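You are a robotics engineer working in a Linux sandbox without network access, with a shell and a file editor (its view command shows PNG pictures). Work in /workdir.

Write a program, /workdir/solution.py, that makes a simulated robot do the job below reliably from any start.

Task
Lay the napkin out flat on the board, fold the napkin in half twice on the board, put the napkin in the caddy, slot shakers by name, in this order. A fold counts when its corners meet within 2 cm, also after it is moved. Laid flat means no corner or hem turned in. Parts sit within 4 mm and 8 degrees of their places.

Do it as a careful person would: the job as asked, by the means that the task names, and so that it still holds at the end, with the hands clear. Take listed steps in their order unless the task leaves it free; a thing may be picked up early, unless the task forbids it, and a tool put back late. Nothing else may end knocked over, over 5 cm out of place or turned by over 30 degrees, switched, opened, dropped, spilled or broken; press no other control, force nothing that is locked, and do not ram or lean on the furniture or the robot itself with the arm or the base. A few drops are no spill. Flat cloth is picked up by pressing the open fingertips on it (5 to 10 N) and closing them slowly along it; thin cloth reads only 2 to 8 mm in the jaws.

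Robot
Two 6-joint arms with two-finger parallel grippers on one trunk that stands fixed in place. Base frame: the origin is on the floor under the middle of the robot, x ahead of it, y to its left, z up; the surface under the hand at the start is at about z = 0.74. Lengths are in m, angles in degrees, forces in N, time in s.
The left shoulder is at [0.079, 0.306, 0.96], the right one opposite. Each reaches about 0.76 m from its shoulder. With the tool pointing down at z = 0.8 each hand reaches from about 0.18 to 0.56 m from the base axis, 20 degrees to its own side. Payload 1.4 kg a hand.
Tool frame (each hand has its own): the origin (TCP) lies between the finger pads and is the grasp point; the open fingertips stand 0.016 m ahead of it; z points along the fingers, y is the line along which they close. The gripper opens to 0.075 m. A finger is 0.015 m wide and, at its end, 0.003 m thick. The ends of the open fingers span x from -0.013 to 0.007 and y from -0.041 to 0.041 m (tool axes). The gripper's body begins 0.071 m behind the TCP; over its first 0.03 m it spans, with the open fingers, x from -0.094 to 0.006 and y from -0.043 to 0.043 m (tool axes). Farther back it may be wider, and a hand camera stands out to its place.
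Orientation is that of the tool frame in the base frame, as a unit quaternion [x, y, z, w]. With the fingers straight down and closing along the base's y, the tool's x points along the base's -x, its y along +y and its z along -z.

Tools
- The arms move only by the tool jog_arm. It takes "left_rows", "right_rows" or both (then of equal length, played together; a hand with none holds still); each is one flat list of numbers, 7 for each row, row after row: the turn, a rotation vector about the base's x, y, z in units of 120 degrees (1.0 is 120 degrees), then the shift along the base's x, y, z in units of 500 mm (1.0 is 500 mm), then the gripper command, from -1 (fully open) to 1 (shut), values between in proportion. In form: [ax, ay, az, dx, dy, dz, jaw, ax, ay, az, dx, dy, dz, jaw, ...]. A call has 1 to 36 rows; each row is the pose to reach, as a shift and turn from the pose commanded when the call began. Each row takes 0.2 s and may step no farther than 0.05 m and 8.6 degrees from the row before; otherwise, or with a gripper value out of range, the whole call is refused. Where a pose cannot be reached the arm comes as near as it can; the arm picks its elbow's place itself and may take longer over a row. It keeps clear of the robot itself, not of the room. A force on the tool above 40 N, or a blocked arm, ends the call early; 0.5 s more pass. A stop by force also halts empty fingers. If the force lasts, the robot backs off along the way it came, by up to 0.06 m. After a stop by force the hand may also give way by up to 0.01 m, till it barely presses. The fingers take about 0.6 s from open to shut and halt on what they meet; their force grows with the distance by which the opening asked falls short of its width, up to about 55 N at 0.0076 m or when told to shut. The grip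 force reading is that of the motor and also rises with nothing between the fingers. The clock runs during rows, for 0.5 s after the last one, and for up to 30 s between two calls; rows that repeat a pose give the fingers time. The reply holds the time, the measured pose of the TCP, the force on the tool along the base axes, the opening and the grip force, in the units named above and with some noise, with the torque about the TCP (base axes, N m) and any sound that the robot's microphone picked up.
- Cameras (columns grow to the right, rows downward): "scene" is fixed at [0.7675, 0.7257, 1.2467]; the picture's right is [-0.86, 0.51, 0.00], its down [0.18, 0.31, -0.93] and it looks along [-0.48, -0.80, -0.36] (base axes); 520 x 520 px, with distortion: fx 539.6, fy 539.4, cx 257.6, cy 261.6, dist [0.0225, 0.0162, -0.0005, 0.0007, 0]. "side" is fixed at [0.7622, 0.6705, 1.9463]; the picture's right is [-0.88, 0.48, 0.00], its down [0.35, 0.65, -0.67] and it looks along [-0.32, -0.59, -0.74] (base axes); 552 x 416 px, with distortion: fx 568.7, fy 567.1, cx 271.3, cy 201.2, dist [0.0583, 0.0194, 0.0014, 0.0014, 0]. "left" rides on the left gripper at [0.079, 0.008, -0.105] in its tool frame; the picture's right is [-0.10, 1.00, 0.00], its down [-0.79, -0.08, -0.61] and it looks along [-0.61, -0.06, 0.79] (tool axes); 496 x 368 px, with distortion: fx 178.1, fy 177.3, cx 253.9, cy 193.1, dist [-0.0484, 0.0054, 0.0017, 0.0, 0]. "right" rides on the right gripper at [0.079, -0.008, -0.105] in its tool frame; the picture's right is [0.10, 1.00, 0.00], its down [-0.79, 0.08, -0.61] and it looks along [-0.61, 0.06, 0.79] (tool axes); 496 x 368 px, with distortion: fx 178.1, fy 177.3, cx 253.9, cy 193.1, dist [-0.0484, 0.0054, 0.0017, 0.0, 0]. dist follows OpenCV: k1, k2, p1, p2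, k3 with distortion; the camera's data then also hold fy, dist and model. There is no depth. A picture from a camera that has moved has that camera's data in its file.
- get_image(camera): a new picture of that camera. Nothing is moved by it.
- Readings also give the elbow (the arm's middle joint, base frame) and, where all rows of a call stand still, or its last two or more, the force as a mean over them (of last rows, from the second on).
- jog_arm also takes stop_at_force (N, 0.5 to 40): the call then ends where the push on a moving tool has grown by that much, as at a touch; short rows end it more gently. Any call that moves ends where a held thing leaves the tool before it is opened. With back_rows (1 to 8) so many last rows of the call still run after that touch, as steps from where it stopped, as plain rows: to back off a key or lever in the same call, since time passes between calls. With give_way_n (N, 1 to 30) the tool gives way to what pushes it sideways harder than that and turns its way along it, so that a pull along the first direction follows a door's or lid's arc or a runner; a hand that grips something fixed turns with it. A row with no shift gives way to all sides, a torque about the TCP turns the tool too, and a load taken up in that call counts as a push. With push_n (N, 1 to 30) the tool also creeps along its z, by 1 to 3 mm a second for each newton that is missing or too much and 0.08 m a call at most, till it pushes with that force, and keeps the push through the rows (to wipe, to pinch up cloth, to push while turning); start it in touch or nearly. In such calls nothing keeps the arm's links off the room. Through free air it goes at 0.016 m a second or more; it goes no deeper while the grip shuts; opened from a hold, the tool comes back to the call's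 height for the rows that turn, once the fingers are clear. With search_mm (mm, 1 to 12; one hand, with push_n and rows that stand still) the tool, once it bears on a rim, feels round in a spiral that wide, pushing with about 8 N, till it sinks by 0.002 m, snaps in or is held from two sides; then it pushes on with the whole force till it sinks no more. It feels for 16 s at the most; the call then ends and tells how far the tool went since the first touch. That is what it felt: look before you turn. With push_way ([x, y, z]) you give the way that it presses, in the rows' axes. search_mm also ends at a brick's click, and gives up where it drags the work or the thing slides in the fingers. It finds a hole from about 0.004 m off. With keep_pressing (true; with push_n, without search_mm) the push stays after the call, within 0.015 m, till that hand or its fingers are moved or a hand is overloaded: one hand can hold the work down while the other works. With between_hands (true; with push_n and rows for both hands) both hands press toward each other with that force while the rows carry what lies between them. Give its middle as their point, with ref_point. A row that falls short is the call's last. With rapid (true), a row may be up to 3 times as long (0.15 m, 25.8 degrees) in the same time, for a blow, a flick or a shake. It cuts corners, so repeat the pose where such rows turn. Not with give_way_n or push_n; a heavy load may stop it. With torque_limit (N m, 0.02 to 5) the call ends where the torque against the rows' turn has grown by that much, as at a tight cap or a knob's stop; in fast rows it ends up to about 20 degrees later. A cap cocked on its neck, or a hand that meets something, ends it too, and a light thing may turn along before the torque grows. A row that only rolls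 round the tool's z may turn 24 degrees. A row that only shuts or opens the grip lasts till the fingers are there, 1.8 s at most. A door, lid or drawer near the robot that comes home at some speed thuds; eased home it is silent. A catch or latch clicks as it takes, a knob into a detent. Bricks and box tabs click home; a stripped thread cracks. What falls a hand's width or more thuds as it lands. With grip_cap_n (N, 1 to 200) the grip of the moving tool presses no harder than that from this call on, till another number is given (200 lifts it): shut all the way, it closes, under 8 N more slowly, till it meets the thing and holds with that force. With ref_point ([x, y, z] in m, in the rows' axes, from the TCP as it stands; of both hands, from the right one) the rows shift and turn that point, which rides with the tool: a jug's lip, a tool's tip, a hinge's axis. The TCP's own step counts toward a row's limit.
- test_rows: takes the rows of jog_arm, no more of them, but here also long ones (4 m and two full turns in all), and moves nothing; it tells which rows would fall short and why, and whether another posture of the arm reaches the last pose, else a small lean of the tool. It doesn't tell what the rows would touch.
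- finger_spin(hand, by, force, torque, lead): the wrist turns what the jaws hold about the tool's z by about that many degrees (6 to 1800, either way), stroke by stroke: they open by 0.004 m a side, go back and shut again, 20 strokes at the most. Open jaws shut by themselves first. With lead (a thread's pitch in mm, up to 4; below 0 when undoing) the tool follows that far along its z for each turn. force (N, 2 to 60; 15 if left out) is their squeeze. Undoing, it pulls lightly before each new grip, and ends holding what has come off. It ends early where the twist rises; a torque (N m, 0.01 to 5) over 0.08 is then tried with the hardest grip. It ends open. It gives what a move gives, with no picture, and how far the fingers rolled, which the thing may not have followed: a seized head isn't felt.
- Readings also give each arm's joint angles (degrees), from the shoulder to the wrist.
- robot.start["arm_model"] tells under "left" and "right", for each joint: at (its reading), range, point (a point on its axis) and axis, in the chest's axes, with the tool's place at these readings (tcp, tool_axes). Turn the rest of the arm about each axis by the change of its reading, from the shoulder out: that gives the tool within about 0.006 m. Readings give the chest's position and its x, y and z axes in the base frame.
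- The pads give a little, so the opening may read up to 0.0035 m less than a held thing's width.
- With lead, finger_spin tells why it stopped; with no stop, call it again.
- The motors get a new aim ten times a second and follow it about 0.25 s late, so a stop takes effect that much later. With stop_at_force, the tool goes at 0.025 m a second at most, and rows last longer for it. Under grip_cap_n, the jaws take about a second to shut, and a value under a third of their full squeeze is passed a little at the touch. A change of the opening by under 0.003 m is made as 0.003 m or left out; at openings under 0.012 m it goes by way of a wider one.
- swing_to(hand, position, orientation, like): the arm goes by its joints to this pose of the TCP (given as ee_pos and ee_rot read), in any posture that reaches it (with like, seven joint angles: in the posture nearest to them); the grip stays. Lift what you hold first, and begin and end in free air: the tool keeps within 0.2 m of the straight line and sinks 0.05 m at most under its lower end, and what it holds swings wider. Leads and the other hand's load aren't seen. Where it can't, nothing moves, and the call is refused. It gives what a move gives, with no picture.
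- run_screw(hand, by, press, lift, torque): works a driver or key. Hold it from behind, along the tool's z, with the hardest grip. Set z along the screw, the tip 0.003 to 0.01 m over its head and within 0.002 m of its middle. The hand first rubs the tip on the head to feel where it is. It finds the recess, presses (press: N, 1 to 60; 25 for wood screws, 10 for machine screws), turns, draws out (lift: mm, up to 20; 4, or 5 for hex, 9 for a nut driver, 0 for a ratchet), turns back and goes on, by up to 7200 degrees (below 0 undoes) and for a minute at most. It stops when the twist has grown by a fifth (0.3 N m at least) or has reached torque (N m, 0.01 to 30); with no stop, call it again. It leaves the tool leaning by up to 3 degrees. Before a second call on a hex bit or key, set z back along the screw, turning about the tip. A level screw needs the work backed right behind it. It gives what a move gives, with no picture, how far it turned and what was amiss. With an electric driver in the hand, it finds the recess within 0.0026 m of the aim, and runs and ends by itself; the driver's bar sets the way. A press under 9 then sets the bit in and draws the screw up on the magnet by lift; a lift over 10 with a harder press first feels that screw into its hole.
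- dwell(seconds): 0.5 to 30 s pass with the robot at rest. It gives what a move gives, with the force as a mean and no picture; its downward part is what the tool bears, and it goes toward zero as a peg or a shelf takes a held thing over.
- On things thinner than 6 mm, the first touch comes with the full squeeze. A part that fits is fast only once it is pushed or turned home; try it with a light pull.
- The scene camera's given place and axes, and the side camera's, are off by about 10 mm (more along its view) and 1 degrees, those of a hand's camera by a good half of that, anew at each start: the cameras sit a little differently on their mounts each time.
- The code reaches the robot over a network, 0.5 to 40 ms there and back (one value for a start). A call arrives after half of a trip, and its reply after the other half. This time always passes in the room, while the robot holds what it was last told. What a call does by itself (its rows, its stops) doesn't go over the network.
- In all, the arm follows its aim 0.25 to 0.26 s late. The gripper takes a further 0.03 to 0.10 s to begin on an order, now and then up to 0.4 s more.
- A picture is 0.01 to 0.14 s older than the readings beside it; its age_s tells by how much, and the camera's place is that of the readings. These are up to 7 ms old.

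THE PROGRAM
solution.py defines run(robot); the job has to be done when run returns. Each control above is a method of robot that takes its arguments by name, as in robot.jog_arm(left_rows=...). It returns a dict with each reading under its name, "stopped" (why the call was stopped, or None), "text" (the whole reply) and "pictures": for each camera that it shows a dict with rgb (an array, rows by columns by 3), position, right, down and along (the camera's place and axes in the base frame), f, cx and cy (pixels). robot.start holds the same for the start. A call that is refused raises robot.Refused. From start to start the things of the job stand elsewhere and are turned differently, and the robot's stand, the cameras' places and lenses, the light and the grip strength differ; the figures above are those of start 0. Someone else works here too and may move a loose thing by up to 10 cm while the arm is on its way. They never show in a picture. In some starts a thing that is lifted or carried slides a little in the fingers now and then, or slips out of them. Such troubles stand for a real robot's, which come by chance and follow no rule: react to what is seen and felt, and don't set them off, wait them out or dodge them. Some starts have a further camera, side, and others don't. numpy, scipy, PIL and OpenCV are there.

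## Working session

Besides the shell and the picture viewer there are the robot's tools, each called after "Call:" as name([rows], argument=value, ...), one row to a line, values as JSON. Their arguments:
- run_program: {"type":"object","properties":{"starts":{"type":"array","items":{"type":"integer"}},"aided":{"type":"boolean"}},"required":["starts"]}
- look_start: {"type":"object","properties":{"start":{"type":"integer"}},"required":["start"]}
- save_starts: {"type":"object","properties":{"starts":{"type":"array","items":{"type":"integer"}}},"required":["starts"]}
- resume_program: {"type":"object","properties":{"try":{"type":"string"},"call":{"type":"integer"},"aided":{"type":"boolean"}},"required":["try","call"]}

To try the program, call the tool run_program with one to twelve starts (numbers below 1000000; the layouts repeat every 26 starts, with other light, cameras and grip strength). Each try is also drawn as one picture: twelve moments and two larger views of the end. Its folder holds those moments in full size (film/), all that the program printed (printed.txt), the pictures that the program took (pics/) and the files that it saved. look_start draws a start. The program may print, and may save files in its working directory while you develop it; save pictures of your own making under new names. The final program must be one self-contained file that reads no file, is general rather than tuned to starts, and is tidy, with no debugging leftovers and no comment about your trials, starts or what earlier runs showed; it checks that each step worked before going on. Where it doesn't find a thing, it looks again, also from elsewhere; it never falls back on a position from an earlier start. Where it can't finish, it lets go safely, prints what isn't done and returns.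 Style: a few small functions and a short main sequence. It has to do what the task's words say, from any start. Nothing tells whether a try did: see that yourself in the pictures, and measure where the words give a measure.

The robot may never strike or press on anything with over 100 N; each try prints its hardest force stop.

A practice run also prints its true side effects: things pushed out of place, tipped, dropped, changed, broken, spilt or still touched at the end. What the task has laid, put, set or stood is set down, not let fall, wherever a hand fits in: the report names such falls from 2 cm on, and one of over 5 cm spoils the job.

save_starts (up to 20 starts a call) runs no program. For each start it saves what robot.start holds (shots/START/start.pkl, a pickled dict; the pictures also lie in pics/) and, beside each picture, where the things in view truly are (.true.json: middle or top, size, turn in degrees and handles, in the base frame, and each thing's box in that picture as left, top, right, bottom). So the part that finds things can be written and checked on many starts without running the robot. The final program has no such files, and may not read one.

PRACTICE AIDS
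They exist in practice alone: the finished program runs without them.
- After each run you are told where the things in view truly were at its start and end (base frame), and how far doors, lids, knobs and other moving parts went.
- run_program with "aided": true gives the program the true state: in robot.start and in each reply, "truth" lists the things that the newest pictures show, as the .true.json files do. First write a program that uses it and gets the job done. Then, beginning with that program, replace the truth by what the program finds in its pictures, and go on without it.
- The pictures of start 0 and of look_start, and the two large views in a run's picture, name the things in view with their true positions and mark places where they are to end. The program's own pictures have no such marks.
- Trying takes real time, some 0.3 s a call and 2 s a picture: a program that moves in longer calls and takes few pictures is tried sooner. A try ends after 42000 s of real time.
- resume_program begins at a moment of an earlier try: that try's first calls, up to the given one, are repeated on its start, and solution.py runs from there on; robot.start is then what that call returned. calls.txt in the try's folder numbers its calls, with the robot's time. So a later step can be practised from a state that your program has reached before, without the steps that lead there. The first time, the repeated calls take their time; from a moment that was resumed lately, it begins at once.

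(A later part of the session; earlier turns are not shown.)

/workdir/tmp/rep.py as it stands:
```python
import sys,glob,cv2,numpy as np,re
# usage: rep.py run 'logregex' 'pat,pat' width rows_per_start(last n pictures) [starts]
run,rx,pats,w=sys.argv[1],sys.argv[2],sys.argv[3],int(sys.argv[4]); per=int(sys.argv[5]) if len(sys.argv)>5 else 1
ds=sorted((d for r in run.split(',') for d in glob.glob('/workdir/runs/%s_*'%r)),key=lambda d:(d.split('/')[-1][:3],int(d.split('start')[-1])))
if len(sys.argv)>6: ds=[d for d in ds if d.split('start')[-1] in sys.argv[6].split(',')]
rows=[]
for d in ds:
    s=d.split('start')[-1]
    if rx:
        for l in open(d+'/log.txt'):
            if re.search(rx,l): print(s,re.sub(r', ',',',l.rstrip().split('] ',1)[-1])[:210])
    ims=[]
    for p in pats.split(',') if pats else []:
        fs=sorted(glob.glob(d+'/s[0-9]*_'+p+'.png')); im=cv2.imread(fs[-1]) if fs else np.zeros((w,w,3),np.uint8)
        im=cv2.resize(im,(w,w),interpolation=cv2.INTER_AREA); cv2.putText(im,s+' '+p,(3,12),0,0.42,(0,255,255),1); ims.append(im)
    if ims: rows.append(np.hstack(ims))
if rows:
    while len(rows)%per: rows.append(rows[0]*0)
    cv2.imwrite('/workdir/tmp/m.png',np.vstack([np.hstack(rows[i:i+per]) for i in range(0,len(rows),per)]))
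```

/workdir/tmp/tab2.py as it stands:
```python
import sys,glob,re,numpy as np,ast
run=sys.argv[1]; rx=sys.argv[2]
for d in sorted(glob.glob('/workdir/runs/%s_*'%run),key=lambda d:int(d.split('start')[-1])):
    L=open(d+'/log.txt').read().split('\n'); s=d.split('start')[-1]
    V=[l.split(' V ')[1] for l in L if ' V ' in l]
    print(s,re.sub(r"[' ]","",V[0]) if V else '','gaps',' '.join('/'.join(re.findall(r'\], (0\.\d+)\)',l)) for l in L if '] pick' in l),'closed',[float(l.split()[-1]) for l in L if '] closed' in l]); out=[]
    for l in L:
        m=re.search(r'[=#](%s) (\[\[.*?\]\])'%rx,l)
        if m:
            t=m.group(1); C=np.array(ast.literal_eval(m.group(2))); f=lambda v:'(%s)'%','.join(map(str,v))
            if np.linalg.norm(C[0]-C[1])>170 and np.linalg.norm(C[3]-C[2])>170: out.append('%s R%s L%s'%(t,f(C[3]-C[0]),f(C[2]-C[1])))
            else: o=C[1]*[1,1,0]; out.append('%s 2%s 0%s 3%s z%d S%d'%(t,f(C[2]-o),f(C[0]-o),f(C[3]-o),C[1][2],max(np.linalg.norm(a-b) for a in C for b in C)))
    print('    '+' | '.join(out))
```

Call:
run_program(starts=[2888,2914,2940,2249,2275,2301,2222,2248,2274,2113,2139,2165], aided=true)

```text
start 2888: the program ran to its end; ended at 236 s after 174 calls; force stops 0; side effects: none; picture: runs/111_start2888/film.png
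truly, at the start (base frame, m): napkin middle [0.481, 0.127, 0.775], its own corners [[0.637, 0.095, 0.763], [0.554, 0.27, 0.763], [0.365, 0.101, 0.765], [0.424, -0.023, 0.763]], 45% lying open; board top [0.515, 0.082, 0.762], turned -90.0 degrees; caddy top [0.453, -0.27, 0.746], turned -90.0 degrees; cheese shaker middle [0.625, 0.342, 0.788], turned 95.0 degrees; chili shaker middle [0.319, 0.401, 0.778], turned -155.0 degrees; basil shaker middle [0.598, 0.429, 0.788], turned 10.0 degrees; garlic shaker middle [0.419, 0.372, 0.788], turned -5.0 degrees; fennel shaker middle [0.486, 0.45, 0.788], turned 114.0 degrees; board middle [0.515, 0.082, 0.751], turned -90.0 degrees; shaker stand middle [0.518, 0.405, 0.753], turned -88.0 degrees; caddy middle [0.489, -0.27, 0.755], turned -90.0 degrees
truly, at the end (base frame, m): napkin middle [0.506, -0.024, 0.769], its own corners [[0.49, -0.05, 0.775], [0.393, -0.04, 0.763], [0.442, 0.077, 0.77], [0.462, 0.071, 0.764]], 31% lying open; board top [0.515, 0.082, 0.762], turned -90.0 degrees; caddy top [0.453, -0.27, 0.746], turned -90.0 degrees; cheese shaker middle [0.625, 0.342, 0.788], turned 95.0 degrees; chili shaker middle [0.319, 0.401, 0.778], turned -155.0 degrees; basil shaker middle [0.598, 0.429, 0.788], turned 10.0 degrees; garlic shaker middle [0.419, 0.372, 0.788], turned -5.0 degrees; fennel shaker middle [0.486, 0.45, 0.788], turned 114.0 degrees; board middle [0.515, 0.082, 0.751], turned -90.0 degrees; shaker stand middle [0.518, 0.405, 0.753], turned -88.0 degrees; caddy middle [0.489, -0.27, 0.755], turned -90.0 degrees

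start 2914: the program ran to its end; ended at 397 s after 291 calls; force stops 0; side effects: none; picture: runs/111_start2914/film.png
truly, at the start (base frame, m): napkin middle [0.481, 0.127, 0.775], its own corners [[0.637, 0.094, 0.763], [0.554, 0.27, 0.763], [0.365, 0.101, 0.765], [0.424, -0.023, 0.763]], 45% lying open; board top [0.515, 0.082, 0.762], turned -90.0 degrees; caddy top [0.453, -0.27, 0.746], turned -90.0 degrees; cheese shaker middle [0.625, 0.341, 0.788], turned 95.0 degrees; chili shaker middle [0.319, 0.401, 0.778], turned -155.0 degrees; basil shaker middle [0.598, 0.429, 0.788], turned 10.0 degrees; garlic shaker middle [0.419, 0.372, 0.788], turned -5.0 degrees; fennel shaker middle [0.486, 0.45, 0.788], turned 114.0 degrees; board middle [0.515, 0.082, 0.751], turned -90.0 degrees; shaker stand middle [0.518, 0.405, 0.753], turned -88.0 degrees; caddy middle [0.489, -0.27, 0.755], turned -90.0 degrees
truly, at the end (base frame, m): napkin middle [0.515, -0.219, 0.753], its own corners [[0.572, -0.144, 0.771], [0.574, -0.151, 0.755], [0.569, -0.159, 0.759], [0.574, -0.166, 0.755]], 21% lying open; board top [0.515, 0.082, 0.762], turned -90.0 degrees; caddy top [0.453, -0.27, 0.746], turned -90.0 degrees; cheese shaker middle [0.625, 0.341, 0.788], turned 95.0 degrees; chili shaker middle [0.319, 0.401, 0.778], turned -155.0 degrees; basil shaker middle [0.598, 0.429, 0.788], turned 10.0 degrees; garlic shaker middle [0.419, 0.372, 0.788], turned -5.0 degrees; fennel shaker middle [0.486, 0.45, 0.788], turned 114.0 degrees; caddy middle [0.489, -0.27, 0.755], turned -90.0 degrees; shaker stand middle [0.518, 0.405, 0.753], turned -88.0 degrees; board middle [0.515, 0.082, 0.751], turned -90.0 degrees

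start 2940: the program ran to its end; ended at 387 s after 279 calls; force stops 0; side effects: none; picture: runs/111_start2940/film.png
truly, at the start (base frame, m): napkin middle [0.481, 0.127, 0.775], its own corners [[0.637, 0.095, 0.763], [0.554, 0.27, 0.763], [0.365, 0.101, 0.765], [0.424, -0.023, 0.763]], 45% lying open; board top [0.515, 0.082, 0.762], turned -90.0 degrees; caddy top [0.453, -0.27, 0.746], turned -90.0 degrees; cheese shaker middle [0.625, 0.342, 0.788], turned 95.0 degrees; chili shaker middle [0.319, 0.401, 0.778], turned -155.0 degrees; basil shaker middle [0.598, 0.429, 0.788], turned 10.0 degrees; garlic shaker middle [0.419, 0.372, 0.788], turned -5.0 degrees; fennel shaker middle [0.486, 0.45, 0.788], turned 114.0 degrees; board middle [0.515, 0.082, 0.751], turned -90.0 degrees; shaker stand middle [0.518, 0.405, 0.753], turned -88.0 degrees; caddy middle [0.489, -0.27, 0.755], turned -90.0 degrees
truly, at the end (base frame, m): napkin middle [0.383, -0.355, 0.758], its own corners [[0.338, -0.446, 0.757], [0.337, -0.436, 0.753], [0.336, -0.415, 0.76], [0.326, -0.446, 0.773]], 17% lying open; board top [0.515, 0.082, 0.762], turned -90.0 degrees; caddy top [0.448, -0.313, 0.746], turned -85.0 degrees; cheese shaker middle [0.625, 0.342, 0.788], turned 95.0 degrees; chili shaker middle [0.319, 0.401, 0.778], turned -155.0 degrees; basil shaker middle [0.598, 0.429, 0.788], turned 10.0 degrees; garlic shaker middle [0.419, 0.372, 0.788], turned -5.0 degrees; fennel shaker middle [0.486, 0.45, 0.788], turned 114.0 degrees; caddy middle [0.485, -0.31, 0.755], turned -85.0 degrees; shaker stand middle [0.518, 0.405, 0.753], turned -88.0 degrees; board middle [0.515, 0.082, 0.751], turned -90.0 degrees

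start 2249: the program ran to its end; ended at 340 s after 266 calls; force stops 0; side effects: none; picture: runs/111_start2249/film.png
truly, at the start (base frame, m): napkin middle [0.485, -0.249, 0.775], its own corners [[0.631, -0.287, 0.775], [0.559, -0.107, 0.763], [0.364, -0.266, 0.763], [0.414, -0.396, 0.763]], 45% lying open; board top [0.44, -0.26, 0.762], turned -90.0 degrees; caddy top [0.403, -0.62, 0.746], turned -90.0 degrees; cheese shaker middle [0.613, 0.032, 0.778], turned -3.0 degrees; chili shaker middle [0.294, 0.038, 0.788], turned -175.0 degrees; basil shaker middle [0.501, 0.108, 0.788], turned -110.0 degrees; garlic shaker middle [0.396, 0.016, 0.788], turned -109.0 degrees; fennel shaker middle [0.419, 0.124, 0.788], turned -2.0 degrees; board middle [0.44, -0.26, 0.751], turned -90.0 degrees; shaker stand middle [0.421, 0.095, 0.753], turned -81.0 degrees; caddy middle [0.439, -0.62, 0.755], turned -90.0 degrees
truly, at the end (base frame, m): napkin middle [0.441, -0.275, 0.773], its own corners [[0.439, -0.259, 0.779], [0.334, -0.25, 0.767], [0.396, -0.17, 0.763], [0.368, -0.227, 0.763]], 27% lying open; board top [0.44, -0.26, 0.762], turned -90.0 degrees; caddy top [0.403, -0.62, 0.746], turned -90.0 degrees; cheese shaker middle [0.613, 0.032, 0.778], turned -3.0 degrees; chili shaker middle [0.291, 0.046, 0.788], turned -176.0 degrees; basil shaker middle [0.5, 0.111, 0.788], turned -112.0 degrees; garlic shaker middle [0.351, 0.077, 0.768], turned -144.0 degrees; fennel shaker middle [0.417, 0.129, 0.788], turned -4.0 degrees; board middle [0.44, -0.26, 0.751], turned -90.0 degrees; caddy middle [0.439, -0.62, 0.755], turned -90.0 degrees; shaker stand middle [0.419, 0.1, 0.753], turned -82.0 degrees

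start 2275: the program ran to its end; ended at 316 s after 241 calls; force stops 0; side effects: none; picture: runs/111_start2275/film.png
truly, at the start (base frame, m): napkin middle [0.485, -0.249, 0.775], its own corners [[0.631, -0.287, 0.775], [0.559, -0.107, 0.763], [0.364, -0.266, 0.763], [0.414, -0.396, 0.763]], 45% lying open; board top [0.44, -0.26, 0.762], turned -90.0 degrees; caddy top [0.403, -0.62, 0.746], turned -90.0 degrees; cheese shaker middle [0.613, 0.032, 0.778], turned -3.0 degrees; chili shaker middle [0.294, 0.038, 0.788], turned -175.0 degrees; basil shaker middle [0.501, 0.108, 0.788], turned -110.0 degrees; garlic shaker middle [0.396, 0.016, 0.788], turned -109.0 degrees; fennel shaker middle [0.419, 0.124, 0.788], turned -2.0 degrees; board middle [0.44, -0.26, 0.751], turned -90.0 degrees; shaker stand middle [0.421, 0.095, 0.753], turned -81.0 degrees; caddy middle [0.439, -0.62, 0.755], turned -90.0 degrees
truly, at the end (base frame, m): napkin middle [0.465, -0.131, 0.769], its own corners [[0.476, -0.01, 0.745], [0.49, -0.011, 0.741], [0.357, -0.124, 0.763], [0.527, -0.058, 0.766]], 29% lying open; board top [0.44, -0.26, 0.762], turned -90.0 degrees; caddy top [0.403, -0.62, 0.746], turned -90.0 degrees; cheese shaker middle [0.613, 0.032, 0.778], turned -3.0 degrees; chili shaker middle [0.292, 0.039, 0.788], turned -175.0 degrees; basil shaker middle [0.5, 0.108, 0.788], turned -111.0 degrees; garlic shaker middle [0.333, 0.071, 0.768], turned -129.0 degrees; fennel shaker middle [0.418, 0.125, 0.788], turned -3.0 degrees; board middle [0.44, -0.26, 0.751], turned -90.0 degrees; caddy middle [0.439, -0.62, 0.755], turned -90.0 degrees; shaker stand middle [0.42, 0.096, 0.753], turned -81.0 degrees

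start 2301: the program ran to its end; ended at 339 s after 264 calls; force stops 0; side effects: none; picture: runs/111_start2301/film.png
truly, at the start (base frame, m): napkin middle [0.485, -0.249, 0.775], its own corners [[0.631, -0.287, 0.775], [0.559, -0.107, 0.763], [0.364, -0.266, 0.763], [0.414, -0.396, 0.763]], 45% lying open; board top [0.44, -0.26, 0.762], turned -90.0 degrees; caddy top [0.403, -0.62, 0.746], turned -90.0 degrees; cheese shaker middle [0.613, 0.032, 0.778], turned -3.0 degrees; chili shaker middle [0.294, 0.038, 0.788], turned -175.0 degrees; basil shaker middle [0.501, 0.108, 0.788], turned -110.0 degrees; garlic shaker middle [0.396, 0.016, 0.788], turned -109.0 degrees; fennel shaker middle [0.419, 0.124, 0.788], turned -2.0 degrees; board middle [0.44, -0.26, 0.751], turned -90.0 degrees; shaker stand middle [0.421, 0.095, 0.753], turned -81.0 degrees; caddy middle [0.439, -0.62, 0.755], turned -90.0 degrees
truly, at the end (base frame, m): napkin middle [0.338, -0.682, 0.758], its own corners [[0.292, -0.724, 0.75], [0.295, -0.742, 0.747], [0.271, -0.716, 0.78], [0.302, -0.749, 0.78]], 19% lying open; board top [0.44, -0.26, 0.762], turned -90.0 degrees; caddy top [0.402, -0.62, 0.746], turned -90.0 degrees; cheese shaker middle [0.613, 0.032, 0.778], turned -3.0 degrees; chili shaker middle [0.294, 0.038, 0.788], turned -175.0 degrees; basil shaker middle [0.501, 0.108, 0.788], turned -110.0 degrees; garlic shaker middle [0.397, 0.015, 0.788], turned -112.0 degrees; fennel shaker middle [0.419, 0.124, 0.788], turned -2.0 degrees; caddy middle [0.439, -0.62, 0.755], turned -90.0 degrees; board middle [0.44, -0.26, 0.751], turned -90.0 degrees

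start 2222: the program ran to its end; ended at 366 s after 278 calls; force stops 0; side effects: none; picture: runs/111_start2222/film.png
truly, at the start (base frame, m): napkin middle [0.54, -0.223, 0.775], its own corners [[0.684, -0.269, 0.776], [0.621, -0.086, 0.763], [0.422, -0.236, 0.763], [0.463, -0.364, 0.763]], 44% lying open; board top [0.509, -0.205, 0.762], turned -90.0 degrees; caddy top [0.453, -0.57, 0.746], turned -90.0 degrees; cheese shaker middle [0.634, 0.085, 0.788], turned 60.0 degrees; chili shaker middle [0.331, 0.137, 0.778], turned -65.0 degrees; basil shaker middle [0.643, 0.159, 0.788], turned -4.0 degrees; garlic shaker middle [0.459, 0.07, 0.788], turned 27.0 degrees; fennel shaker middle [0.48, 0.173, 0.788], turned 136.0 degrees; board middle [0.509, -0.205, 0.751], turned -90.0 degrees; shaker stand middle [0.537, 0.142, 0.753], turned -86.0 degrees
truly, at the end (base frame, m): napkin middle [0.384, -0.618, 0.758], its own corners [[0.329, -0.688, 0.757], [0.334, -0.695, 0.747], [0.315, -0.7, 0.753], [0.316, -0.677, 0.756]], 22% lying open; board top [0.509, -0.205, 0.762], turned -90.0 degrees; caddy top [0.438, -0.579, 0.746], turned -91.0 degrees; cheese shaker middle [0.634, 0.085, 0.788], turned 60.0 degrees; chili shaker middle [0.331, 0.137, 0.778], turned -65.0 degrees; basil shaker middle [0.643, 0.159, 0.788], turned -4.0 degrees; garlic shaker middle [0.459, 0.07, 0.788], turned 27.0 degrees; fennel shaker middle [0.48, 0.173, 0.788], turned 136.0 degrees; caddy middle [0.474, -0.579, 0.755], turned -91.0 degrees; board middle [0.509, -0.205, 0.751], turned -90.0 degrees

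start 2248: the program ran to its end; ended at 368 s after 273 calls; force stops 0; side effects: none; picture: runs/111_start2248/film.png
truly, at the start (base frame, m): napkin middle [0.54, -0.223, 0.775], its own corners [[0.684, -0.269, 0.776], [0.621, -0.086, 0.763], [0.422, -0.236, 0.763], [0.463, -0.364, 0.763]], 44% lying open; board top [0.509, -0.205, 0.762], turned -90.0 degrees; caddy top [0.453, -0.57, 0.746], turned -90.0 degrees; cheese shaker middle [0.634, 0.085, 0.788], turned 60.0 degrees; chili shaker middle [0.331, 0.137, 0.778], turned -65.0 degrees; basil shaker middle [0.643, 0.159, 0.788], turned -4.0 degrees; garlic shaker middle [0.459, 0.07, 0.788], turned 27.0 degrees; fennel shaker middle [0.48, 0.173, 0.788], turned 136.0 degrees; board middle [0.509, -0.205, 0.751], turned -90.0 degrees; shaker stand middle [0.537, 0.142, 0.753], turned -86.0 degrees
truly, at the end (base frame, m): napkin middle [0.386, -0.64, 0.76], its own corners [[0.341, -0.676, 0.8], [0.355, -0.7, 0.785], [0.329, -0.698, 0.783], [0.34, -0.644, 0.781]], 18% lying open; board top [0.509, -0.205, 0.762], turned -90.0 degrees; caddy top [0.452, -0.57, 0.746], turned -90.0 degrees; cheese shaker middle [0.634, 0.085, 0.788], turned 60.0 degrees; chili shaker middle [0.331, 0.137, 0.778], turned -65.0 degrees; basil shaker middle [0.643, 0.159, 0.788], turned -4.0 degrees; garlic shaker middle [0.459, 0.07, 0.788], turned 27.0 degrees; fennel shaker middle [0.48, 0.173, 0.788], turned 136.0 degrees; caddy middle [0.489, -0.57, 0.755], turned -90.0 degrees; board middle [0.509, -0.205, 0.751], turned -90.0 degrees

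start 2274: the program ran to its end; ended at 323 s after 245 calls; force stops 0; side effects: none; picture: runs/111_start2274/film.png
truly, at the start (base frame, m): napkin middle [0.54, -0.223, 0.775], its own corners [[0.684, -0.269, 0.776], [0.621, -0.086, 0.763], [0.422, -0.236, 0.763], [0.463, -0.364, 0.763]], 44% lying open; board top [0.509, -0.205, 0.762], turned -90.0 degrees; caddy top [0.453, -0.57, 0.746], turned -90.0 degrees; cheese shaker middle [0.634, 0.085, 0.788], turned 60.0 degrees; chili shaker middle [0.331, 0.137, 0.778], turned -65.0 degrees; basil shaker middle [0.643, 0.159, 0.788], turned -4.0 degrees; garlic shaker middle [0.459, 0.07, 0.788], turned 27.0 degrees; fennel shaker middle [0.48, 0.173, 0.788], turned 136.0 degrees; board middle [0.509, -0.205, 0.751], turned -90.0 degrees; shaker stand middle [0.537, 0.142, 0.753], turned -86.0 degrees; caddy middle [0.489, -0.57, 0.755], turned -90.0 degrees
truly, at the end (base frame, m): napkin middle [0.514, -0.505, 0.755], its own corners [[0.571, -0.44, 0.779], [0.575, -0.459, 0.748], [0.575, -0.455, 0.759], [0.586, -0.444, 0.78]], 21% lying open; board top [0.509, -0.205, 0.762], turned -90.0 degrees; caddy top [0.454, -0.569, 0.746], turned -90.0 degrees; cheese shaker middle [0.634, 0.085, 0.788], turned 60.0 degrees; chili shaker middle [0.331, 0.137, 0.778], turned -65.0 degrees; basil shaker middle [0.643, 0.159, 0.788], turned -4.0 degrees; garlic shaker middle [0.459, 0.07, 0.788], turned 27.0 degrees; fennel shaker middle [0.48, 0.173, 0.788], turned 136.0 degrees; caddy middle [0.49, -0.569, 0.755], turned -90.0 degrees; board middle [0.509, -0.205, 0.751], turned -90.0 degrees

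start 2113: the program ran to its end; ended at 249 s after 189 calls; force stops 0; side effects: none; picture: runs/111_start2113/film.png
truly, at the start (base frame, m): napkin middle [0.411, 0.031, 0.775], its own corners [[0.547, -0.047, 0.777], [0.526, 0.146, 0.763], [0.293, 0.042, 0.763], [0.308, -0.086, 0.763]], 43% lying open; board top [0.409, -0.005, 0.762], turned -90.0 degrees; caddy top [0.353, -0.37, 0.746], turned -90.0 degrees; cheese shaker middle [0.482, 0.283, 0.788], turned 172.0 degrees; chili shaker middle [0.281, 0.364, 0.788], turned -1.0 degrees; basil shaker middle [0.501, 0.37, 0.788], turned 93.0 degrees; garlic shaker middle [0.351, 0.264, 0.788], turned 51.0 degrees; fennel shaker middle [0.422, 0.32, 0.788], turned 15.0 degrees; shaker stand middle [0.411, 0.341, 0.753], turned -86.0 degrees; board middle [0.409, -0.005, 0.751], turned -90.0 degrees; caddy middle [0.389, -0.37, 0.755], turned -90.0 degrees
truly, at the end (base frame, m): napkin middle [0.434, -0.043, 0.769], its own corners [[0.438, -0.018, 0.765], [0.329, -0.157, 0.763], [0.406, 0.101, 0.774], [0.4, 0.061, 0.763]], 37% lying open; board top [0.409, -0.005, 0.762], turned -90.0 degrees; caddy top [0.353, -0.37, 0.746], turned -90.0 degrees; cheese shaker middle [0.482, 0.283, 0.788], turned 172.0 degrees; chili shaker middle [0.281, 0.364, 0.788], turned -1.0 degrees; basil shaker middle [0.501, 0.37, 0.788], turned 93.0 degrees; garlic shaker middle [0.351, 0.264, 0.788], turned 51.0 degrees; fennel shaker middle [0.422, 0.32, 0.788], turned 15.0 degrees; board middle [0.409, -0.005, 0.751], turned -90.0 degrees; shaker stand middle [0.411, 0.341, 0.753], turned -86.0 degrees; caddy middle [0.389, -0.37, 0.755], turned -90.0 degrees

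start 2139: the program ran to its end; ended at 482 s after 351 calls; force stops 0; side effects: none; picture: runs/111_start2139/film.png
truly, at the start (base frame, m): napkin middle [0.411, 0.031, 0.775], its own corners [[0.547, -0.047, 0.777], [0.526, 0.146, 0.763], [0.293, 0.042, 0.763], [0.308, -0.086, 0.763]], 43% lying open; board top [0.409, -0.005, 0.762], turned -90.0 degrees; caddy top [0.353, -0.37, 0.746], turned -90.0 degrees; cheese shaker middle [0.482, 0.283, 0.788], turned 172.0 degrees; chili shaker middle [0.281, 0.364, 0.788], turned -1.0 degrees; basil shaker middle [0.501, 0.37, 0.788], turned 93.0 degrees; garlic shaker middle [0.351, 0.264, 0.788], turned 51.0 degrees; fennel shaker middle [0.422, 0.32, 0.788], turned 15.0 degrees; board middle [0.409, -0.005, 0.751], turned -90.0 degrees; shaker stand middle [0.411, 0.341, 0.753], turned -86.0 degrees; caddy middle [0.389, -0.37, 0.755], turned -90.0 degrees
truly, at the end (base frame, m): napkin middle [0.417, -0.313, 0.753], its own corners [[0.47, -0.251, 0.779], [0.477, -0.255, 0.763], [0.477, -0.25, 0.747], [0.477, -0.257, 0.765]], 22% lying open; board top [0.409, -0.005, 0.762], turned -90.0 degrees; caddy top [0.355, -0.367, 0.746], turned -90.0 degrees; cheese shaker middle [0.482, 0.283, 0.788], turned 172.0 degrees; chili shaker middle [0.281, 0.364, 0.788], turned -1.0 degrees; basil shaker middle [0.501, 0.37, 0.788], turned 93.0 degrees; garlic shaker middle [0.351, 0.264, 0.788], turned 51.0 degrees; fennel shaker middle [0.422, 0.32, 0.788], turned 15.0 degrees; caddy middle [0.392, -0.367, 0.755], turned -90.0 degrees; shaker stand middle [0.411, 0.341, 0.753], turned -86.0 degrees; board middle [0.409, -0.005, 0.751], turned -90.0 degrees

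start 2165: the program ran to its end; ended at 434 s after 318 calls; force stops 0; side effects: none; picture: runs/111_start2165/film.png
truly, at the start (base frame, m): napkin middle [0.411, 0.032, 0.775], its own corners [[0.547, -0.046, 0.777], [0.526, 0.146, 0.763], [0.293, 0.043, 0.763], [0.308, -0.086, 0.763]], 43% lying open; board top [0.409, -0.005, 0.762], turned -90.0 degrees; caddy top [0.353, -0.37, 0.746], turned -90.0 degrees; cheese shaker middle [0.482, 0.283, 0.788], turned 172.0 degrees; chili shaker middle [0.281, 0.364, 0.788], turned -1.0 degrees; basil shaker middle [0.501, 0.371, 0.788], turned 93.0 degrees; garlic shaker middle [0.351, 0.264, 0.788], turned 51.0 degrees; fennel shaker middle [0.422, 0.321, 0.788], turned 15.0 degrees; board middle [0.409, -0.005, 0.751], turned -90.0 degrees; shaker stand middle [0.411, 0.341, 0.753], turned -86.0 degrees; caddy middle [0.389, -0.37, 0.755], turned -90.0 degrees
truly, at the end (base frame, m): napkin middle [0.286, -0.425, 0.756], its own corners [[0.232, -0.492, 0.756], [0.234, -0.484, 0.753], [0.234, -0.476, 0.768], [0.212, -0.495, 0.775]], 18% lying open; board top [0.409, -0.005, 0.762], turned -90.0 degrees; caddy top [0.353, -0.37, 0.746], turned -90.0 degrees; cheese shaker middle [0.482, 0.283, 0.788], turned 172.0 degrees; chili shaker middle [0.281, 0.364, 0.788], turned -1.0 degrees; basil shaker middle [0.501, 0.371, 0.788], turned 93.0 degrees; garlic shaker middle [0.351, 0.264, 0.788], turned 51.0 degrees; fennel shaker middle [0.422, 0.321, 0.788], turned 15.0 degrees; caddy middle [0.389, -0.37, 0.755], turned -90.0 degrees; shaker stand middle [0.411, 0.341, 0.753], turned -86.0 degrees; board middle [0.409, -0.005, 0.751], turned -90.0 degrees
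```

```bash
cd /workdir; python3 tmp/tab2.py 111 'strip|turned|heldE|placed2|square|[hg][PDUV]|fixed|slid|heldC|carried|caddy|cornered' | sed 's/ | /\n       /g' | cut -c1-150; grep -H LAND runs/111_*/log.txt | sed 's/.*start//; s/.log.txt//' | cut -c1-90
```

```text
2113 {hem:0.042,g:[(D,0.008),(P,0.0)],carry:hem} gaps 0.002/0.002 0.0122/0.0119 0.0027/0.0027 closed []
    strip R(-23,33,7) L(16,3,0)
       turned R(11,41,6) L(16,-4,2)
       turned R(21,41,7) L(12,-7,2)
       heldE R(-13,30,-8) L(15,-6,1)
       heldE R(42,69,11) L(15,-5,1)
       placed2 2(55,232,12) 0(101,121,4) 3(79,217,18) z1 S238
       square 2(75,258,12) 0(108,139,3) 3(70,218,1) z1 S268
2139 {g:[(V,0.008),(U,0.008)],carry:closed} gaps 0.0016/0.0019 0.0074 0.003 0.0029 0.0029 closed []
    strip R(1,4,1) L(-21,-18,0)
       turned R(1,17,0) L(-28,-1,0)
       turned R(13,11,0) L(-26,10,0)
       heldE R(11,-6,-13) L(-26,12,0)
       heldE R(11,-13,-12) L(-21,15,0)
       placed2 2(9,-2,1) 0(7,9,28) 3(16,-6,16) z3 S29
       square 2(9,-2,1) 0(-10,-10,19) 3(8,-19,9) z3 S27
       hV 2(5,3,4) 0(16,1,31) 3(9,-3,21) z9 S29
       gV 2(8,2,11) 0(5,-24,38) 3(19,-9,50) z11 S44
       hU 2(0,4,4) 0(5,1,22) 3(-3,6,26) z7 S22
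       gU 2(2,0,8) 0(23,3,45) 3(16,1,53) z4 S51
       fixed 2(6,2,7) 0(2,3,17) 3(2,0,18) z2 S16
       slid 2(6,-6,2) 0(10,-9,11) 3(7,-9,13) z1 S16
       heldC 2(6,-6,2) 0(9,-8,11) 3(7,-9,13) z1 S16
       carried 2(5,-5,-11) 0(9,-10,-1) 3(6,-13,-6) z-10 S16
       caddy 2(4,-5,-12) 0(8,-10,-2) 3(5,-12,-7) z-11 S15
       cornered 2(-1,-3,-10) 0(-4,0,16) 3(-2,-8,2) z3 S26
2165 {g:[(P,0.0),(D,0.008)],carry:pleat} gaps 0.0016/0.0016 0.0026 0.0022 0.0042 closed []
    strip R(2,14,1) L(5,2,2)
       turned R(9,25,2) L(4,-4,2)
       turned R(24,12,1) L(1,-5,2)
       heldE R(5,-10,-2) L(1,-5,2)
       placed2 2(18,-2,1) 0(7,7,21) 3(13,-2,19) z1 S24
       square 2(18,-3,1) 0(12,21,17) 3(17,14,17) z1 S29
       hP 2(7,-11,1) 0(-9,5,36) 3(-2,-5,26) z8 S41
       gP 2(12,-4,3) 0(3,15,30) 3(10,10,24) z10 S34
       hD 2(-18,19,5) 0(-5,-11,34) 3(-9,22,31) z4 S43
       gD 2(-5,10,6) 0(-7,-16,40) 3(-7,20,1) z3 S53
       fixed 2(-6,10,6) 0(-21,-4,31) 3(-7,25,1) z3 S44
       slid 2(-11,1,5) 0(-16,-26,21) 3(-31,-1,1) z3 S35
       heldC 2(-7,-3,22) 0(-20,-8,33) 3(-16,-10,57) z18 S43
       carried 2(-7,-3,10) 0(-20,-7,21) 3(-17,-9,44) z5 S43
       caddy 2(-5,1,-8) 0(-20,-17,-8) 3(-23,-19,7) z-8 S33
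       cornered 2(-7,2,1) 0(-7,-4,-7) 3(1,-29,1) z1 S32
       cornered 2(0,8,6) 0(-2,-8,-6) 3(-22,-11,13) z-9 S33
2222 {hem:0.042,g:[(V,0.008),(U,0.008)],carry:pleat} gaps 0.0015/0.0023 0.003/0.0027 0.003 closed []
    strip R(-24,31,0) L(6,17,8)
       turned R(29,30,0) L(17,0,8)
       turned R(27,31,0) L(17,-1,8)
       heldE R(-1,18,19) L(17,-2,8)
       placed2 2(-5,9,4) 0(37,-1,21) 3(26,21,33) z7 S46
       square 2(-5,9,4) 0(13,0,5) 3(14,25,2) z7 S29
       hV 2(-6,3,3) 0(20,2,16) 3(17,4,3) z14 S29
       gV 2(-7,10,5) 0(23,0,8) 3(17,22,1) z11 S31
       hU 2(5,13,3) 0(6,-1,13) 3(3,21,9) z26 S27
       gU 2(0,13,2) 0(15,-4,10) 3(16,22,9) z20 S29
       fixed 2(0,13,3) 0(15,-4,10) 3(16,22,9) z20 S29
       slid 2(-14,1,2) 0(6,18,9) 3(-21,19,8) z17 S29
       heldC 2(-11,-6,38) 0(16,14,40) 3(2,4,36) z33 S33
       carried 2(-10,-6,22) 0(16,14,25) 3(2,3,21) z18 S32
       caddy 2(-6,-12,-3) 0(1,10,14) 3(-15,8,6) z-4 S28
       cornered 2(-13,-8,-8) 0(-5,12,9) 3(-21,14,3) z-8 S27
       cornered 2(-19,-5,-9) 0(-5,7,-5) 3(-18,18,-6) z-15 S27
2248 {g:[(P,0.0)],carry:diag} gaps 0.0015/0.0021 0.003 0.0021 0.003 closed []
    strip R(-3,13,0) L(2,7,1)
       turned R(15,10,0) L(8,0,1)
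       turned R(15,8,0) L(7,0,1)
       heldE R(-3,-6,-14) L(-3,6,1)
       placed2 2(8,13,1) 0(27,10,28) 3(24,2,15) z1 S39
       square 2(10,21,1) 0(13,-2,23) 3(8,-7,11) z1 S31
       hP 2(-2,0,1) 0(5,1,34) 3(8,-7,21) z18 S33
       gP 2(13,10,4) 0(5,-6,34) 3(10,-12,19) z13 S34
       fixed 2(13,9,3) 0(4,-8,33) 3(9,-14,18) z12 S35
       slid 2(-10,19,12) 0(4,5,27) 3(15,4,12) z4 S29
       heldC 2(-9,15,31) 0(1,-1,48) 3(-5,9,40) z23 S25
       carried 2(-10,17,18) 0(-1,1,36) 3(-6,11,28) z11 S25
       caddy 2(-24,6,-5) 0(-11,7,15) 3(-6,8,5) z-8 S26
       cornered 2(-23,3,17) 0(-3,28,29) 3(2,29,24) z19 S36
       cornered 2(-26,2,21) 0(-14,24,38) 3(-15,56,19) z23 S58
2249 {hem:0.042,g:[(U,0.008),(V,0.008)],carry:closed} gaps 0.0/0.0021 0.0018/0.0021 0.0018/0.0021 closed []
    strip R(-11,30,0) L(24,-4,0)
       turned R(25,19,0) L(11,-23,1)
       heldE R(29,28,9) L(10,-23,1)
       placed2 2(55,85,1) 0(105,-2,16) 3(33,22,1) z8 S105
       square 2(61,81,1) 0(105,-8,17) 3(34,24,1) z5 S105
2274 {hem:0.032,g:[(P,0.0)],carry:closed} gaps 0.0017/0.002 0.0024/0.0061 0.0031 closed []
    strip R(-3,15,0) L(2,4,0)
       turned R(15,4,0) L(4,-1,0)
       turned R(15,4,0) L(3,-2,0)
       heldE R(-1,3,18) L(3,-2,0)
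       placed2 2(21,28,5) 0(34,3,13) 3(34,6,31) z2 S45
       square 2(23,30,4) 0(22,7,4) 3(15,12,11) z2 S37
       hP 2(2,0,23) 0(0,0,18) 3(4,-3,20) z11 S12
       gP 2(8,2,22) 0(2,2,12) 3(11,0,22) z6 S19
       fixed 2(8,1,22) 0(2,2,12) 3(11,-1,22) z6 S19
       slid 2(19,-4,11) 0(5,-3,4) 3(10,-14,12) z1 S21
       heldC 2(20,-5,11) 0(5,-4,3) 3(10,-14,11) z1 S22
       carried 2(27,-3,-5) 0(7,-3,-11) 3(13,-9,-7) z-14 S28
       caddy 2(26,-4,-5) 0(6,-3,-11) 3(11,-9,-7) z-14 S27
       cornered 2(0,-11,6) 0(0,-1,2) 3(0,-10,4) z-15 S23
       cornered 2(0,4,-3) 0(-4,19,17) 3(11,15,18) z-14 S37
2275 {g:[(D,0.008),(P,0.0)],carry:hem} gaps 0.0/0.0016 0.0016/0.0021 0.0025 0.0022 closed []
    strip R(43,103,0) L(26,18,0)
       turned R(108,5,1) L(30,-8,0)
       heldE R(86,0,-10) L(29,-12,1)
       placed2 2(-67,-150,1) 0(8,-9,7) 3(44,-41,3) z1 S164
       square 2(-132,-113,1) 0(-14,1,-17) 3(37,-47,4) z-21 S181
2301 {hem:0.032,g:[(D,0.008),(P,0.0)],carry:diag} gaps 0.0019/0.0017 0.0021/0.0029 0.0023 closed []
    strip R(-9,8,12) L(13,1,8)
       turned R(6,12,11) L(2,-13,1)
       heldE R(-4,13,24) L(2,-13,1)
       placed2 2(43,60,5) 0(49,-7,4) 3(46,2,29) z10 S73
       square 2(47,56,3) 0(47,-10,3) 3(17,-9,2) z2 S73
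       hD 2(69,29,11) 0(48,-10,3) 3(14,-9,2) z2 S75
       gD 2(51,49,1) 0(49,-10,3) 3(15,-10,2) z2 S70
       hP 2(25,4,1) 0(34,-27,3) 3(3,-21,7) z1 S43
       gP 2(31,32,1) 0(42,-22,2) 3(8,-19,2) z1 S55
       fixed 2(32,32,1) 0(42,-22,2) 3(8,-19,2) z1 S56
       slid 2(-32,42,1) 0(27,39,3) 3(16,4,2) z1 S61
       heldC 2(-21,25,11) 0(12,22,4) 3(18,-1,28) z1 S49
       carried 2(-24,17,9) 0(12,30,-2) 3(20,-2,18) z-13 S48
       caddy 2(-39,22,-15) 0(15,44,-6) 3(20,10,15) z-15 S67
       cornered 2(-20,28,3) 0(8,29,-12) 3(0,-3,17) z-15 S43
       cornered 2(-24,26,18) 0(-3,18,-12) 3(7,-7,18) z-15 S48
2888 {hem:0.042,g:[(P,0.0),(D,0.008)],carry:hem} gaps 0.0018/0.0022 0.0066/0.0024 closed []
    strip R(-2,-8,1) L(-7,-22,0)
       turned R(-8,-3,1) L(-20,-6,0)
       turned R(-7,3,1) L(-14,3,0)
       heldE R(-4,9,2) L(-26,7,0)
       placed2 2(50,117,8) 0(94,-11,12) 3(86,112,11) z1 S141
       square 2(50,116,8) 0(97,-11,13) 3(70,110,2) z1 S135
2914 {g:[(P,0.0),(D,0.008)],carry:closed} gaps 0.0015/0.0022 0.0028 0.0028 0.0031 closed []
    strip R(-3,17,9) L(6,8,1)
       turned R(13,17,8) L(10,-2,1)
       turned R(17,19,11) L(9,-4,0)
       heldE R(2,4,-3) L(10,-4,1)
       placed2 2(5,-3,1) 0(8,-2,18) 3(10,-1,14) z1 S18
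       square 2(5,-4,2) 0(1,-7,22) 3(17,2,22) z3 S25
       hP 2(6,2,5) 0(-6,-11,39) 3(9,-7,45) z13 S41
       gP 2(0,4,13) 0(-7,-6,42) 3(14,0,54) z30 S43
       hD 2(7,-10,11) 0(-8,-5,41) 3(10,-6,24) z7 S35
       gD 2(7,-3,26) 0(-7,-7,44) 3(10,1,45) z33 S23
       fixed 2(5,-3,10) 0(-10,-9,14) 3(6,1,10) z14 S19
       slid 2(-3,-2,7) 0(-13,7,11) 3(6,-12,2) z8 S28
       heldC 2(-3,-2,7) 0(-12,8,11) 3(7,-11,2) z8 S28
       carried 2(-3,-1,-9) 0(-8,8,-3) 3(5,-12,-14) z-8 S26
       caddy 2(-3,-1,-9) 0(-8,9,-3) 3(5,-12,-14) z-8 S27
       cornered 2(-8,-5,-5) 0(-1,9,3) 3(0,-16,-13) z-11 S29
       cornered 2(-5,-7,-3) 0(-2,7,9) 3(0,-15,-7) z-7 S27
2940 {g:[(U,0.008),(V,0.008)],carry:pleat} gaps 0.0016/0.0022 0.0032 0.0029 0.0042 closed []
    strip R(-2,15,1) L(-3,-14,5)
       turned R(6,13,1) L(-12,-8,5)
       turned R(10,12,0) L(-10,-6,4)
       heldE R(7,-11,-19) L(-11,-4,5)
       placed2 2(18,16,1) 0(13,12,28) 3(16,-3,11) z1 S32
       square 2(19,35,1) 0(-13,-23,10) 3(-1,-16,3) z1 S66
       hU 2(12,24,16) 0(-28,-14,3) 3(-11,-9,7) z16 S56
       gU 2(10,32,8) 0(-25,-22,4) 3(-10,-17,1) z6 S64
       hV 2(9,50,6) 0(-29,-1,2) 3(-5,4,2) z13 S63
       gV 2(14,39,5) 0(-24,-16,2) 3(-1,-9,2) z9 S66
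       fixed 2(14,39,5) 0(-24,-16,2) 3(-2,-9,2) z9 S66
       slid 2(-15,39,3) 0(-3,-27,2) 3(9,-10,2) z8 S67
       heldC 2(-9,5,1) 0(-8,-5,5) 3(7,0,12) z13 S20
       carried 2(-8,2,-10) 0(-8,-5,-1) 3(7,0,6) z6 S22
       caddy 2(-23,11,-10) 0(-5,-12,-15) 3(2,-3,-11) z-9 S29
       cornered 2(-1,19,-1) 0(1,-12,-6) 3(2,-7,-5) z-7 S31
       cornered 2(-1,21,-2) 0(1,-10,-5) 3(-11,-10,11) z-9 S35
2113:[167 225s] LAND [60, 217, 11] hang [22, 208, 53] sep 130
2113:[172 232s] LAND [61, 222, 11] hang [43, 202, 50] sep 130
2139:[235 335s] LAND [12, 4, -2] hang [28, 3, -1] sep 101
2139:[240 342s] LAND [8, -3, -2] hang [19, -6, -4] sep 109
2165:[204 282s] LAND [17, -1, 0] hang [12, -12, -3] sep 111
2165:[209 289s] LAND [18, -2, 0] hang [10, -20, -4] sep 117
2222:[151 206s] LAND [-1, 11, -3] hang [19, 2, -6] sep 100
2222:[156 213s] LAND [-5, 9, -3] hang [6, 1, -10] sep 98
2248:[168 234s] LAND [18, 32, 0] hang [1, 15, 4] sep 107
2248:[173 241s] LAND [6, 13, 0] hang [9, -1, -4] sep 121
2249:[244 312s] LAND [23, 65, -3] hang [2, 73, 21] sep 97
2249:[249 320s] LAND [31, 97, -3] hang [46, 89, 16] sep 112
2274:[145 196s] LAND [24, 34, 3] hang [11, 30, 13] sep 106
2274:[150 203s] LAND [22, 28, 3] hang [-4, 26, 13] sep 107
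2275:[217 288s] LAND [-58, -123, 2] hang [16, -113, -55] sep 105
2275:[222 296s] LAND [-56, -146, 4] hang [28, -147, -58] sep 111
2301:[139 185s] LAND [33, 54, 3] hang [6, 11, 20] sep 112
2301:[144 192s] LAND [37, 59, 4] hang [15, 32, 19] sep 115
2888:[153 212s] LAND [37, 109, 7] hang [6, 89, 41] sep 123
2888:[158 219s] LAND [48, 116, 7] hang [10, 95, 34] sep 123
2914:[169 237s] LAND [5, -2, -1] hang [15, -8, -11] sep 107
2914:[174 244s] LAND [5, -4, -2] hang [27, -8, -10] sep 119
2940:[162 232s] LAND [24, 24, 0] hang [35, 19, 7] sep 113
2940:[167 240s] LAND [16, 16, 0] hang [28, 9, 5] sep 118
```

```bash
cd /workdir; python3 tmp/rep.py 111 'XXXX' 'turned,pheldE,ptop2,pplaced2,square,near2,fixed,slid,pheldC,pcarried,caddy,corner1' 165 1 >/dev/null
```

```text
(no output)
```

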